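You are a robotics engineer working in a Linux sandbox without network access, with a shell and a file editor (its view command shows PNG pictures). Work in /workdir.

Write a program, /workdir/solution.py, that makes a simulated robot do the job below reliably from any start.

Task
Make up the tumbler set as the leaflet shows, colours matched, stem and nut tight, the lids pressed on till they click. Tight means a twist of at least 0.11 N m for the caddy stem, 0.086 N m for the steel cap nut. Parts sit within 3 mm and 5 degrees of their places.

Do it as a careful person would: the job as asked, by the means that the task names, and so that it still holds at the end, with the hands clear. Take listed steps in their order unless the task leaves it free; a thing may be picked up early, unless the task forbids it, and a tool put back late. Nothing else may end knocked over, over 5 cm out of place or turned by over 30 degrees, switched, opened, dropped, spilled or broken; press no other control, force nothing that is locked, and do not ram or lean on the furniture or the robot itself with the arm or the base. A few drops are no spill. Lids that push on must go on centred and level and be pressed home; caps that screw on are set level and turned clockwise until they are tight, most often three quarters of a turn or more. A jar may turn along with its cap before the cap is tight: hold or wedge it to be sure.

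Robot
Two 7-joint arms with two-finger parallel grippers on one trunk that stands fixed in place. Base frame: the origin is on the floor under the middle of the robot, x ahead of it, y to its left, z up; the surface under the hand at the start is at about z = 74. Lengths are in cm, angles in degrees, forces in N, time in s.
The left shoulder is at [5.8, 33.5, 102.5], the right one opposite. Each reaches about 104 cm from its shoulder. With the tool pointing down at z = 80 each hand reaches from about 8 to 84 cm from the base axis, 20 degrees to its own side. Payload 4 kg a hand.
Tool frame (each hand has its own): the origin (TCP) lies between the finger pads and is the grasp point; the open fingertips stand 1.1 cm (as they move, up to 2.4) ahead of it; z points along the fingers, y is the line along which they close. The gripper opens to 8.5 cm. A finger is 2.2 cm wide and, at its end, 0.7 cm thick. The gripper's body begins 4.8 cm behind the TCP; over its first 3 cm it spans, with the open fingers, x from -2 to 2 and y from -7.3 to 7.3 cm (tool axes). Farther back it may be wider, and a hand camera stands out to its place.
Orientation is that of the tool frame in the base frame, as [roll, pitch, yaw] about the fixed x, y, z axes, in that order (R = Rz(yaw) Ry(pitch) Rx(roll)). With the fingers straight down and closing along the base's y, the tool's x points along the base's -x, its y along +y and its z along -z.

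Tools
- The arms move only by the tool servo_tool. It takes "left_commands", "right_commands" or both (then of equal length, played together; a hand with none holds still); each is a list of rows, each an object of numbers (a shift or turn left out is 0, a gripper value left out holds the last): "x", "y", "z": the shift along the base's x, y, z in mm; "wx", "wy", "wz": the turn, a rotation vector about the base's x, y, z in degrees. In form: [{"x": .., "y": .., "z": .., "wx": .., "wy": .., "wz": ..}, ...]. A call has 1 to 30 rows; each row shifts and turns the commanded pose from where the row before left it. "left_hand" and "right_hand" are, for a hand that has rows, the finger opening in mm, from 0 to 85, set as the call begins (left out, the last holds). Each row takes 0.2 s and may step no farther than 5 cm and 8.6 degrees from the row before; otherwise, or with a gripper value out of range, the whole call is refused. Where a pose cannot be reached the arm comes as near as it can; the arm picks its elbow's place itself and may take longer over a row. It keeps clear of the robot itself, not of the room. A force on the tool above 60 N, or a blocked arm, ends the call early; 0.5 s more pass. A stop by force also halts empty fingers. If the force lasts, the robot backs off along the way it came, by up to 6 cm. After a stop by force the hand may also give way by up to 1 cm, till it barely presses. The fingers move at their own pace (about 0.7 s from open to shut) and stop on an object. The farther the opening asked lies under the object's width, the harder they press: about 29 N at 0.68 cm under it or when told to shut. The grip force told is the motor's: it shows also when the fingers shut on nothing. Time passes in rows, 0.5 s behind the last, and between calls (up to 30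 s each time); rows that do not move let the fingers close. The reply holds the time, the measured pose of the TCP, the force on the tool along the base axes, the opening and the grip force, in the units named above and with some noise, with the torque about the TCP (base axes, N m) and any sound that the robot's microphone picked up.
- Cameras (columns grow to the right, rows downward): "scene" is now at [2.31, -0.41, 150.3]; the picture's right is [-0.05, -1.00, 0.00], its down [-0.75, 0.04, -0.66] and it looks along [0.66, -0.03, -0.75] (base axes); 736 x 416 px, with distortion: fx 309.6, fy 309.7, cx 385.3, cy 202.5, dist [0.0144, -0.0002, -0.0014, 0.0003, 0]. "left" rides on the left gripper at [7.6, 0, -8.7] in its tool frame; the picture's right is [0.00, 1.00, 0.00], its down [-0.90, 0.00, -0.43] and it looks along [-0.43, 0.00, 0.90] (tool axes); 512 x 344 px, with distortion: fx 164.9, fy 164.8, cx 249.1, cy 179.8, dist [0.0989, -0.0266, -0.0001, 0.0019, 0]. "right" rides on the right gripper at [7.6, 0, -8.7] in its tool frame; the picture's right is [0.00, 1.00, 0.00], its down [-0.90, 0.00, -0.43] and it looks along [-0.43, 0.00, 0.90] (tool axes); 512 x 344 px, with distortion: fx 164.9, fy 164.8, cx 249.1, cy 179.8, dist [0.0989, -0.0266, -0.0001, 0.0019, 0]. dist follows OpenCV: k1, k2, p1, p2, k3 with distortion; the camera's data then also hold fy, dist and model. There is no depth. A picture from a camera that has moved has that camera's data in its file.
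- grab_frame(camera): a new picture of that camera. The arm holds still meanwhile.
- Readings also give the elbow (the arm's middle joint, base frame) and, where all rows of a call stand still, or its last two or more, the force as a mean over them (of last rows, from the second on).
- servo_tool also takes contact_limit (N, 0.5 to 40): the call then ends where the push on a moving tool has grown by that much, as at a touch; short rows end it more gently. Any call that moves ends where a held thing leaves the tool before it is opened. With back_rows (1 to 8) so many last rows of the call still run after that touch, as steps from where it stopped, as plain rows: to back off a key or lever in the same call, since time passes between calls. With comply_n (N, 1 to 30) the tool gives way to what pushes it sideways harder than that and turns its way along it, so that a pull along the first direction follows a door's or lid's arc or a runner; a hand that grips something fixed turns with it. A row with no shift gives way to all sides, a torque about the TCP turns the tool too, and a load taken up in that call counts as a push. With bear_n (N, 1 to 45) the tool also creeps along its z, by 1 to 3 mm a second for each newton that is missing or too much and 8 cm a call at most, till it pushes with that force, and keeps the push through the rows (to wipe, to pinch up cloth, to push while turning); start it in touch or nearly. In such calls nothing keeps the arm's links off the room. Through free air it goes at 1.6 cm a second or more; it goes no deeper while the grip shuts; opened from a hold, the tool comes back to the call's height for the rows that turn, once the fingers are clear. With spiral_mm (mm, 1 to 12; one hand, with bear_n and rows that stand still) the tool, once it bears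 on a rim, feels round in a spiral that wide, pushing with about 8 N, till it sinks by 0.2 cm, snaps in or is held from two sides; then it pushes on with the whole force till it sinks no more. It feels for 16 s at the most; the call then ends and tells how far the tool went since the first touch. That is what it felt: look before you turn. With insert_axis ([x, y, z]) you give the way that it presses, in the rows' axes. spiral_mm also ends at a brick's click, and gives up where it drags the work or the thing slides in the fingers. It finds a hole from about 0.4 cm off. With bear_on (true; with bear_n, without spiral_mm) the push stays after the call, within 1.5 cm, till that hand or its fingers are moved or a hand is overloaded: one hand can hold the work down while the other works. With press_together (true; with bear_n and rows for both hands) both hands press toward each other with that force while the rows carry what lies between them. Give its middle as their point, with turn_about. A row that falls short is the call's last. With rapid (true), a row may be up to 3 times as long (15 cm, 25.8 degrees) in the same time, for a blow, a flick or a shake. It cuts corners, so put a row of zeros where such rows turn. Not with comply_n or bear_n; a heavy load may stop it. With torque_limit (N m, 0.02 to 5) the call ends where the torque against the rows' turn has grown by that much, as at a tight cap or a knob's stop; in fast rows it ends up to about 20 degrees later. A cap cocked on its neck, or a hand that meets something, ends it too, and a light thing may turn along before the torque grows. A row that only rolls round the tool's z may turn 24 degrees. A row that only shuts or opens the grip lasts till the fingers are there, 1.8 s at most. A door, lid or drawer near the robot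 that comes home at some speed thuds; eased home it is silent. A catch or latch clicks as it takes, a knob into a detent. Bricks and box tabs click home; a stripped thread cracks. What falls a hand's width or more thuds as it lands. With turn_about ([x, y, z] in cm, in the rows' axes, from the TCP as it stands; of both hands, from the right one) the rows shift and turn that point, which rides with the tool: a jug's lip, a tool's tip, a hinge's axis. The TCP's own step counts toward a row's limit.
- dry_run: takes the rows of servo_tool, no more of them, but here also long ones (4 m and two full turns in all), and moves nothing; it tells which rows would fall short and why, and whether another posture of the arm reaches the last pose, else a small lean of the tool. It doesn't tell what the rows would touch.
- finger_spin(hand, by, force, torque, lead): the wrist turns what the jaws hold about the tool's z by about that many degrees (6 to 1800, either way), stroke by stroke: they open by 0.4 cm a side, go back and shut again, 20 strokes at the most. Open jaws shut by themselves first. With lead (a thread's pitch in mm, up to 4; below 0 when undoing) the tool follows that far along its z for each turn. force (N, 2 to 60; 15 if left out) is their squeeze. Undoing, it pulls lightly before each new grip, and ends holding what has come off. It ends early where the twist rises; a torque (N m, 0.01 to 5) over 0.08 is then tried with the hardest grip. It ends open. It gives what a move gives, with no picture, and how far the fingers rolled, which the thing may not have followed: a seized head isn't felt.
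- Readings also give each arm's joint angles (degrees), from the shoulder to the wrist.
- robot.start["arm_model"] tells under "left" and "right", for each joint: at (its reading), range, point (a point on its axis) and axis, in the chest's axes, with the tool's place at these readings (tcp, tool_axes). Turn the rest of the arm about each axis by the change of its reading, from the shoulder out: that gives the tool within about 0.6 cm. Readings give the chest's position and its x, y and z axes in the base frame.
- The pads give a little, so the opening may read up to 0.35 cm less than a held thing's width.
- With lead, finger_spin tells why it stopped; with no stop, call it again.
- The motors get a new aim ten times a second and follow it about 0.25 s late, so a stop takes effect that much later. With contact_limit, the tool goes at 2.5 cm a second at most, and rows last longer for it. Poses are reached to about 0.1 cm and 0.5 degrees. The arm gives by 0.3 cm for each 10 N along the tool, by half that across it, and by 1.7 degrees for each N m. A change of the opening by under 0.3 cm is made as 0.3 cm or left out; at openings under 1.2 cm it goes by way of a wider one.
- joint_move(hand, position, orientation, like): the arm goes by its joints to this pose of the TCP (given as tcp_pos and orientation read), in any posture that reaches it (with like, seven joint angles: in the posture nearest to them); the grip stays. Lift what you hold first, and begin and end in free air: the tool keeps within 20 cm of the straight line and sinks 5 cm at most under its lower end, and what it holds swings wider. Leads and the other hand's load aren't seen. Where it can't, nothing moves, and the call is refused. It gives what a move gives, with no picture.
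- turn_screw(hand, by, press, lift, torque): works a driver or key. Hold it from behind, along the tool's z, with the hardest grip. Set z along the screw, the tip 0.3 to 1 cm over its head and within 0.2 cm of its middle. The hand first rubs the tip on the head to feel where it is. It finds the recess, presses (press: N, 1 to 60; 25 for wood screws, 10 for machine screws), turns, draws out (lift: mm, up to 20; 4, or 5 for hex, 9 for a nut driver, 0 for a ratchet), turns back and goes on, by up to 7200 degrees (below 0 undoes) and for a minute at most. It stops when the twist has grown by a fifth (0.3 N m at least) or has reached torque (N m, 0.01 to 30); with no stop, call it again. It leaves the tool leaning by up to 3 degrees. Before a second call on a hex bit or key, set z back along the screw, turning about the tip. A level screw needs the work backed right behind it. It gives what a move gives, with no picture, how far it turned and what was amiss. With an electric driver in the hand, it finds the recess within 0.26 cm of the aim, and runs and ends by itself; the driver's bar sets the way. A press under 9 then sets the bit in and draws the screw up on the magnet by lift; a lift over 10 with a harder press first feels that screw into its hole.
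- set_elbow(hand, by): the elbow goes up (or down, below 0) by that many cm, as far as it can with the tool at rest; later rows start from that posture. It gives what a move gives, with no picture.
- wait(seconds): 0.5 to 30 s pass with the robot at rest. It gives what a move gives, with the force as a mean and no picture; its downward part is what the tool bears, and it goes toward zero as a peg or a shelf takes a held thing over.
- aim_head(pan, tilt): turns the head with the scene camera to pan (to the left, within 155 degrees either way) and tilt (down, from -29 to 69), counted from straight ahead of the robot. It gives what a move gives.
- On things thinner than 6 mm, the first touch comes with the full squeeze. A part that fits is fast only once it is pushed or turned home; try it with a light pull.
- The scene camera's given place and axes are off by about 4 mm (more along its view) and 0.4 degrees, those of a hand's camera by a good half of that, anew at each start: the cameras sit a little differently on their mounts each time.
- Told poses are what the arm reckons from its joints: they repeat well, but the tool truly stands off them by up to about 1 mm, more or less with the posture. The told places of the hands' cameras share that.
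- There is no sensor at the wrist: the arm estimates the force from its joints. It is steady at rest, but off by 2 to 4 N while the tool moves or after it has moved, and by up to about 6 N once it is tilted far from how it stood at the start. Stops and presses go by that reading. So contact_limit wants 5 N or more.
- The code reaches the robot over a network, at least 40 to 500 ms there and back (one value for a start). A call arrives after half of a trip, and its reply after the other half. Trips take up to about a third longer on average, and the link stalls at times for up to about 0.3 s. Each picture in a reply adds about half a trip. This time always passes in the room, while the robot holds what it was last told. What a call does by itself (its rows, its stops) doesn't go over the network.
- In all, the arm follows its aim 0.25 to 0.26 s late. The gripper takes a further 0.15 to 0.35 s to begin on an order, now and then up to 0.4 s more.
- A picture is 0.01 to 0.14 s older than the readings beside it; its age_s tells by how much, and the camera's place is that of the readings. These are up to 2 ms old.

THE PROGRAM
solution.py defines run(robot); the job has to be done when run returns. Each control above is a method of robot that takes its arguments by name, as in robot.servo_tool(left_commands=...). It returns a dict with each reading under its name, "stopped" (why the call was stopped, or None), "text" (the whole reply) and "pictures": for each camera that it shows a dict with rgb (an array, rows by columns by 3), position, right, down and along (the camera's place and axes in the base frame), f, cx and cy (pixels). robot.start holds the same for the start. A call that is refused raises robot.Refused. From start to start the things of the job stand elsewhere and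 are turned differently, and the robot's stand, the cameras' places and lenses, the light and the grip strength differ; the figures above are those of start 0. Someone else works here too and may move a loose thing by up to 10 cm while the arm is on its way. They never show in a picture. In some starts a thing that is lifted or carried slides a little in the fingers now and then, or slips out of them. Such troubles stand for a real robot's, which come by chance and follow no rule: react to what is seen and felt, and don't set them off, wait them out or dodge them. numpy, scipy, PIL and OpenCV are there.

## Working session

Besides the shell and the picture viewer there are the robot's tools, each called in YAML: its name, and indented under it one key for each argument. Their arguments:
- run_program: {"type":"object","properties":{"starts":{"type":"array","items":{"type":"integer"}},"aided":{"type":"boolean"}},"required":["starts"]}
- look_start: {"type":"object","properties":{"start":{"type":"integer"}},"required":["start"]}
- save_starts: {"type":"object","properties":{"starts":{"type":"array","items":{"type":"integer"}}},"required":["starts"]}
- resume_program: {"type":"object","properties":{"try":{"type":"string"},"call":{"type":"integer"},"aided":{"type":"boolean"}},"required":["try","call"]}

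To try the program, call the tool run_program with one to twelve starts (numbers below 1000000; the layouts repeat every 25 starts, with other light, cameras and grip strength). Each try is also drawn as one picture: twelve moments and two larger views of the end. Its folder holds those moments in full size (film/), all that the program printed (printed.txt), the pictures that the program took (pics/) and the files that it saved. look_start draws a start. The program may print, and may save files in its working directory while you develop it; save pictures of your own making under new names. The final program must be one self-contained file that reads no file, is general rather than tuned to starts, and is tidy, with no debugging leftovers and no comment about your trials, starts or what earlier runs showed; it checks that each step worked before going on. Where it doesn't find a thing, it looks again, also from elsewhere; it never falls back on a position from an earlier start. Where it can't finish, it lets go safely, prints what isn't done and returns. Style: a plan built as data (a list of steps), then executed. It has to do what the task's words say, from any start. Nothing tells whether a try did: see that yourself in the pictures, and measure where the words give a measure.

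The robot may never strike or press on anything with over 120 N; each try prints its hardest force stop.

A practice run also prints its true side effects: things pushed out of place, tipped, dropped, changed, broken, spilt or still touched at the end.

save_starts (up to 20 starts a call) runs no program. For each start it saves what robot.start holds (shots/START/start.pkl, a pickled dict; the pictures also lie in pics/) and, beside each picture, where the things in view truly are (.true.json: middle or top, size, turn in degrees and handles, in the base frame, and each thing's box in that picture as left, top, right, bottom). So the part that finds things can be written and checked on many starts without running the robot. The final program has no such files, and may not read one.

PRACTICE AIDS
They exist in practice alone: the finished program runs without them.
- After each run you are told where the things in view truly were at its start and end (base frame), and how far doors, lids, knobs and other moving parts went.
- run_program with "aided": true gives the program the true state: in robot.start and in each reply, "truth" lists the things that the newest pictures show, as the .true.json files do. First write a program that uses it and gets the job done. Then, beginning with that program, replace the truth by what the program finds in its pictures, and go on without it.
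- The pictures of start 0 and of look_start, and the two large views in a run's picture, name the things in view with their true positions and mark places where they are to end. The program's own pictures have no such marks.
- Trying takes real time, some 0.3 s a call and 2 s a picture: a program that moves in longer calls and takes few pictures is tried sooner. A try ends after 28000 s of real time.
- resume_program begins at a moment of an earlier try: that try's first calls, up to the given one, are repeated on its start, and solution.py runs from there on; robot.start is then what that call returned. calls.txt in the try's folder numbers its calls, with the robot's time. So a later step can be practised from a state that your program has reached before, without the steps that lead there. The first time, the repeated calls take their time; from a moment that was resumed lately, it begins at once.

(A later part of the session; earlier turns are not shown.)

View /tmp/end_hand.png

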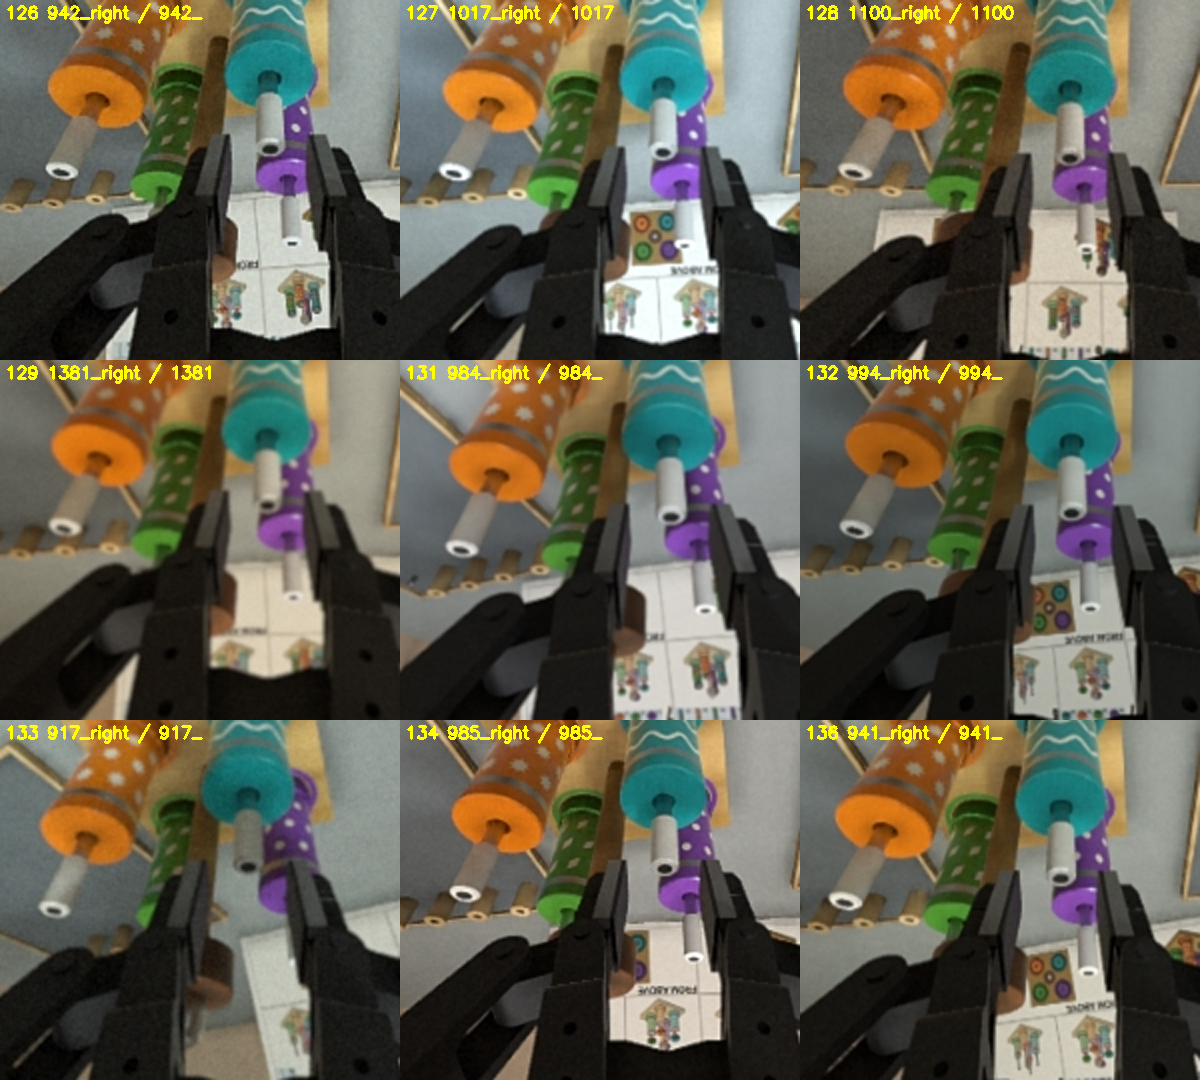

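View /tmp/end_scene.png

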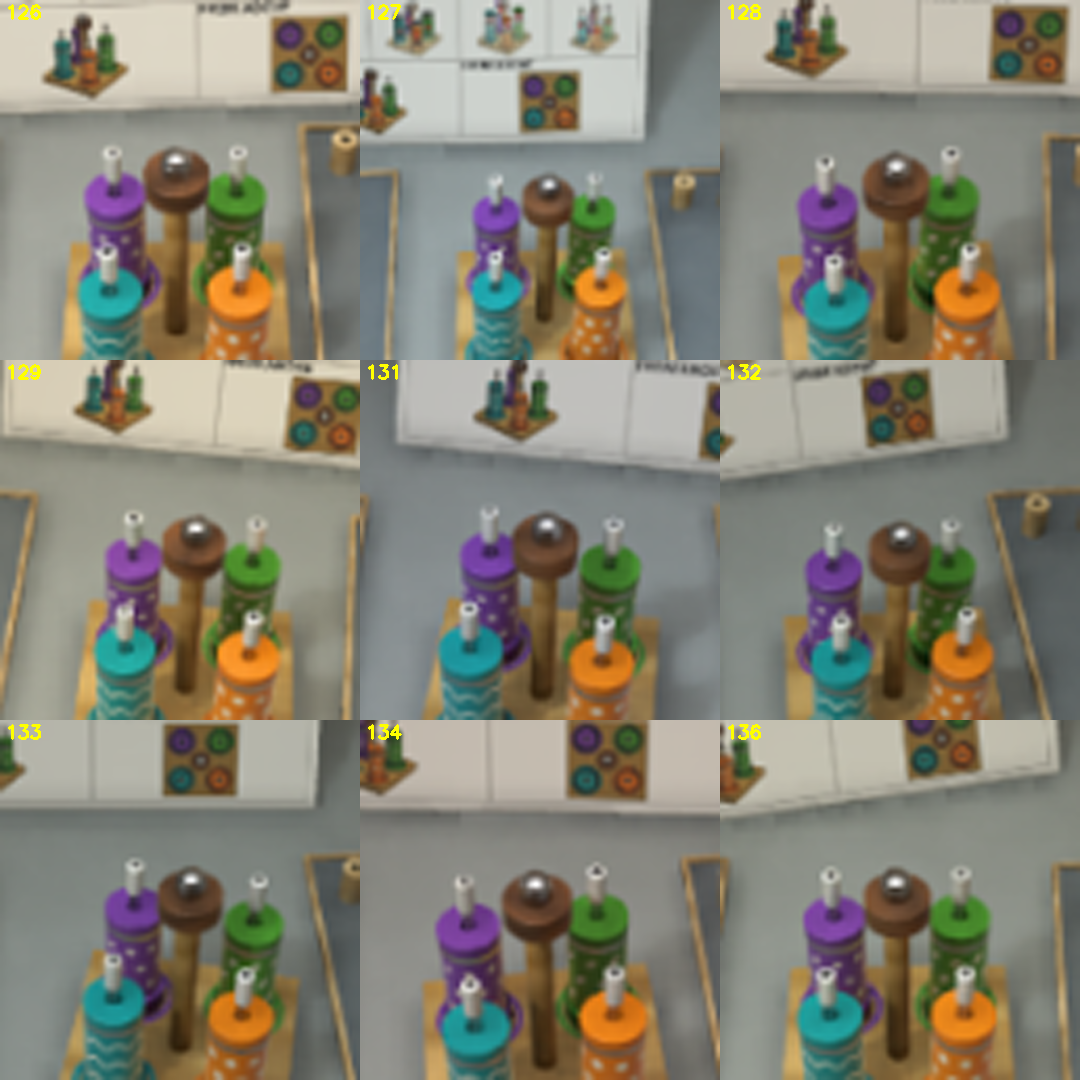

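View /workdir/runs/082_start130/film.png

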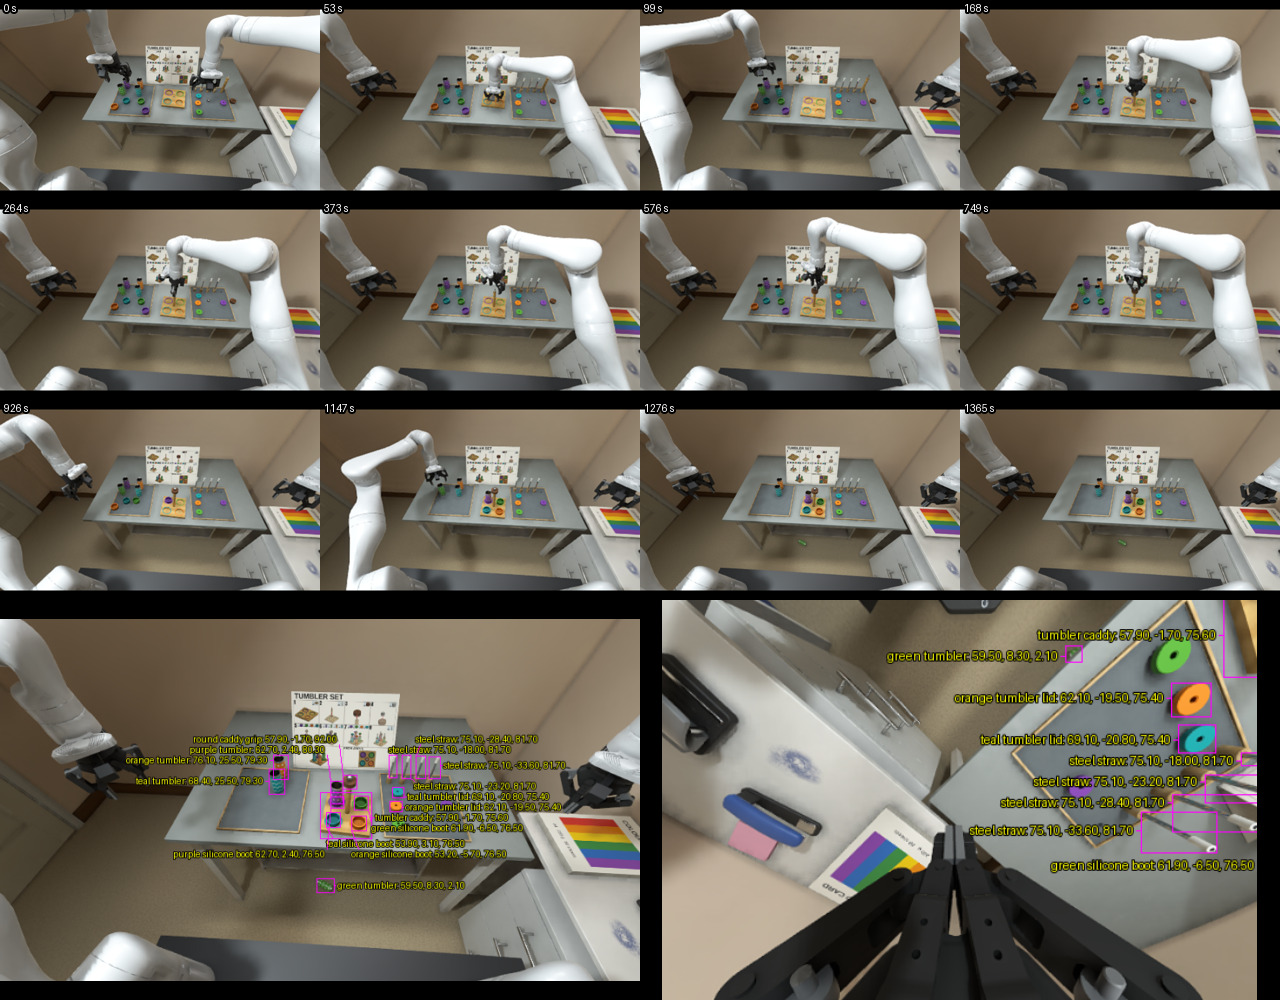

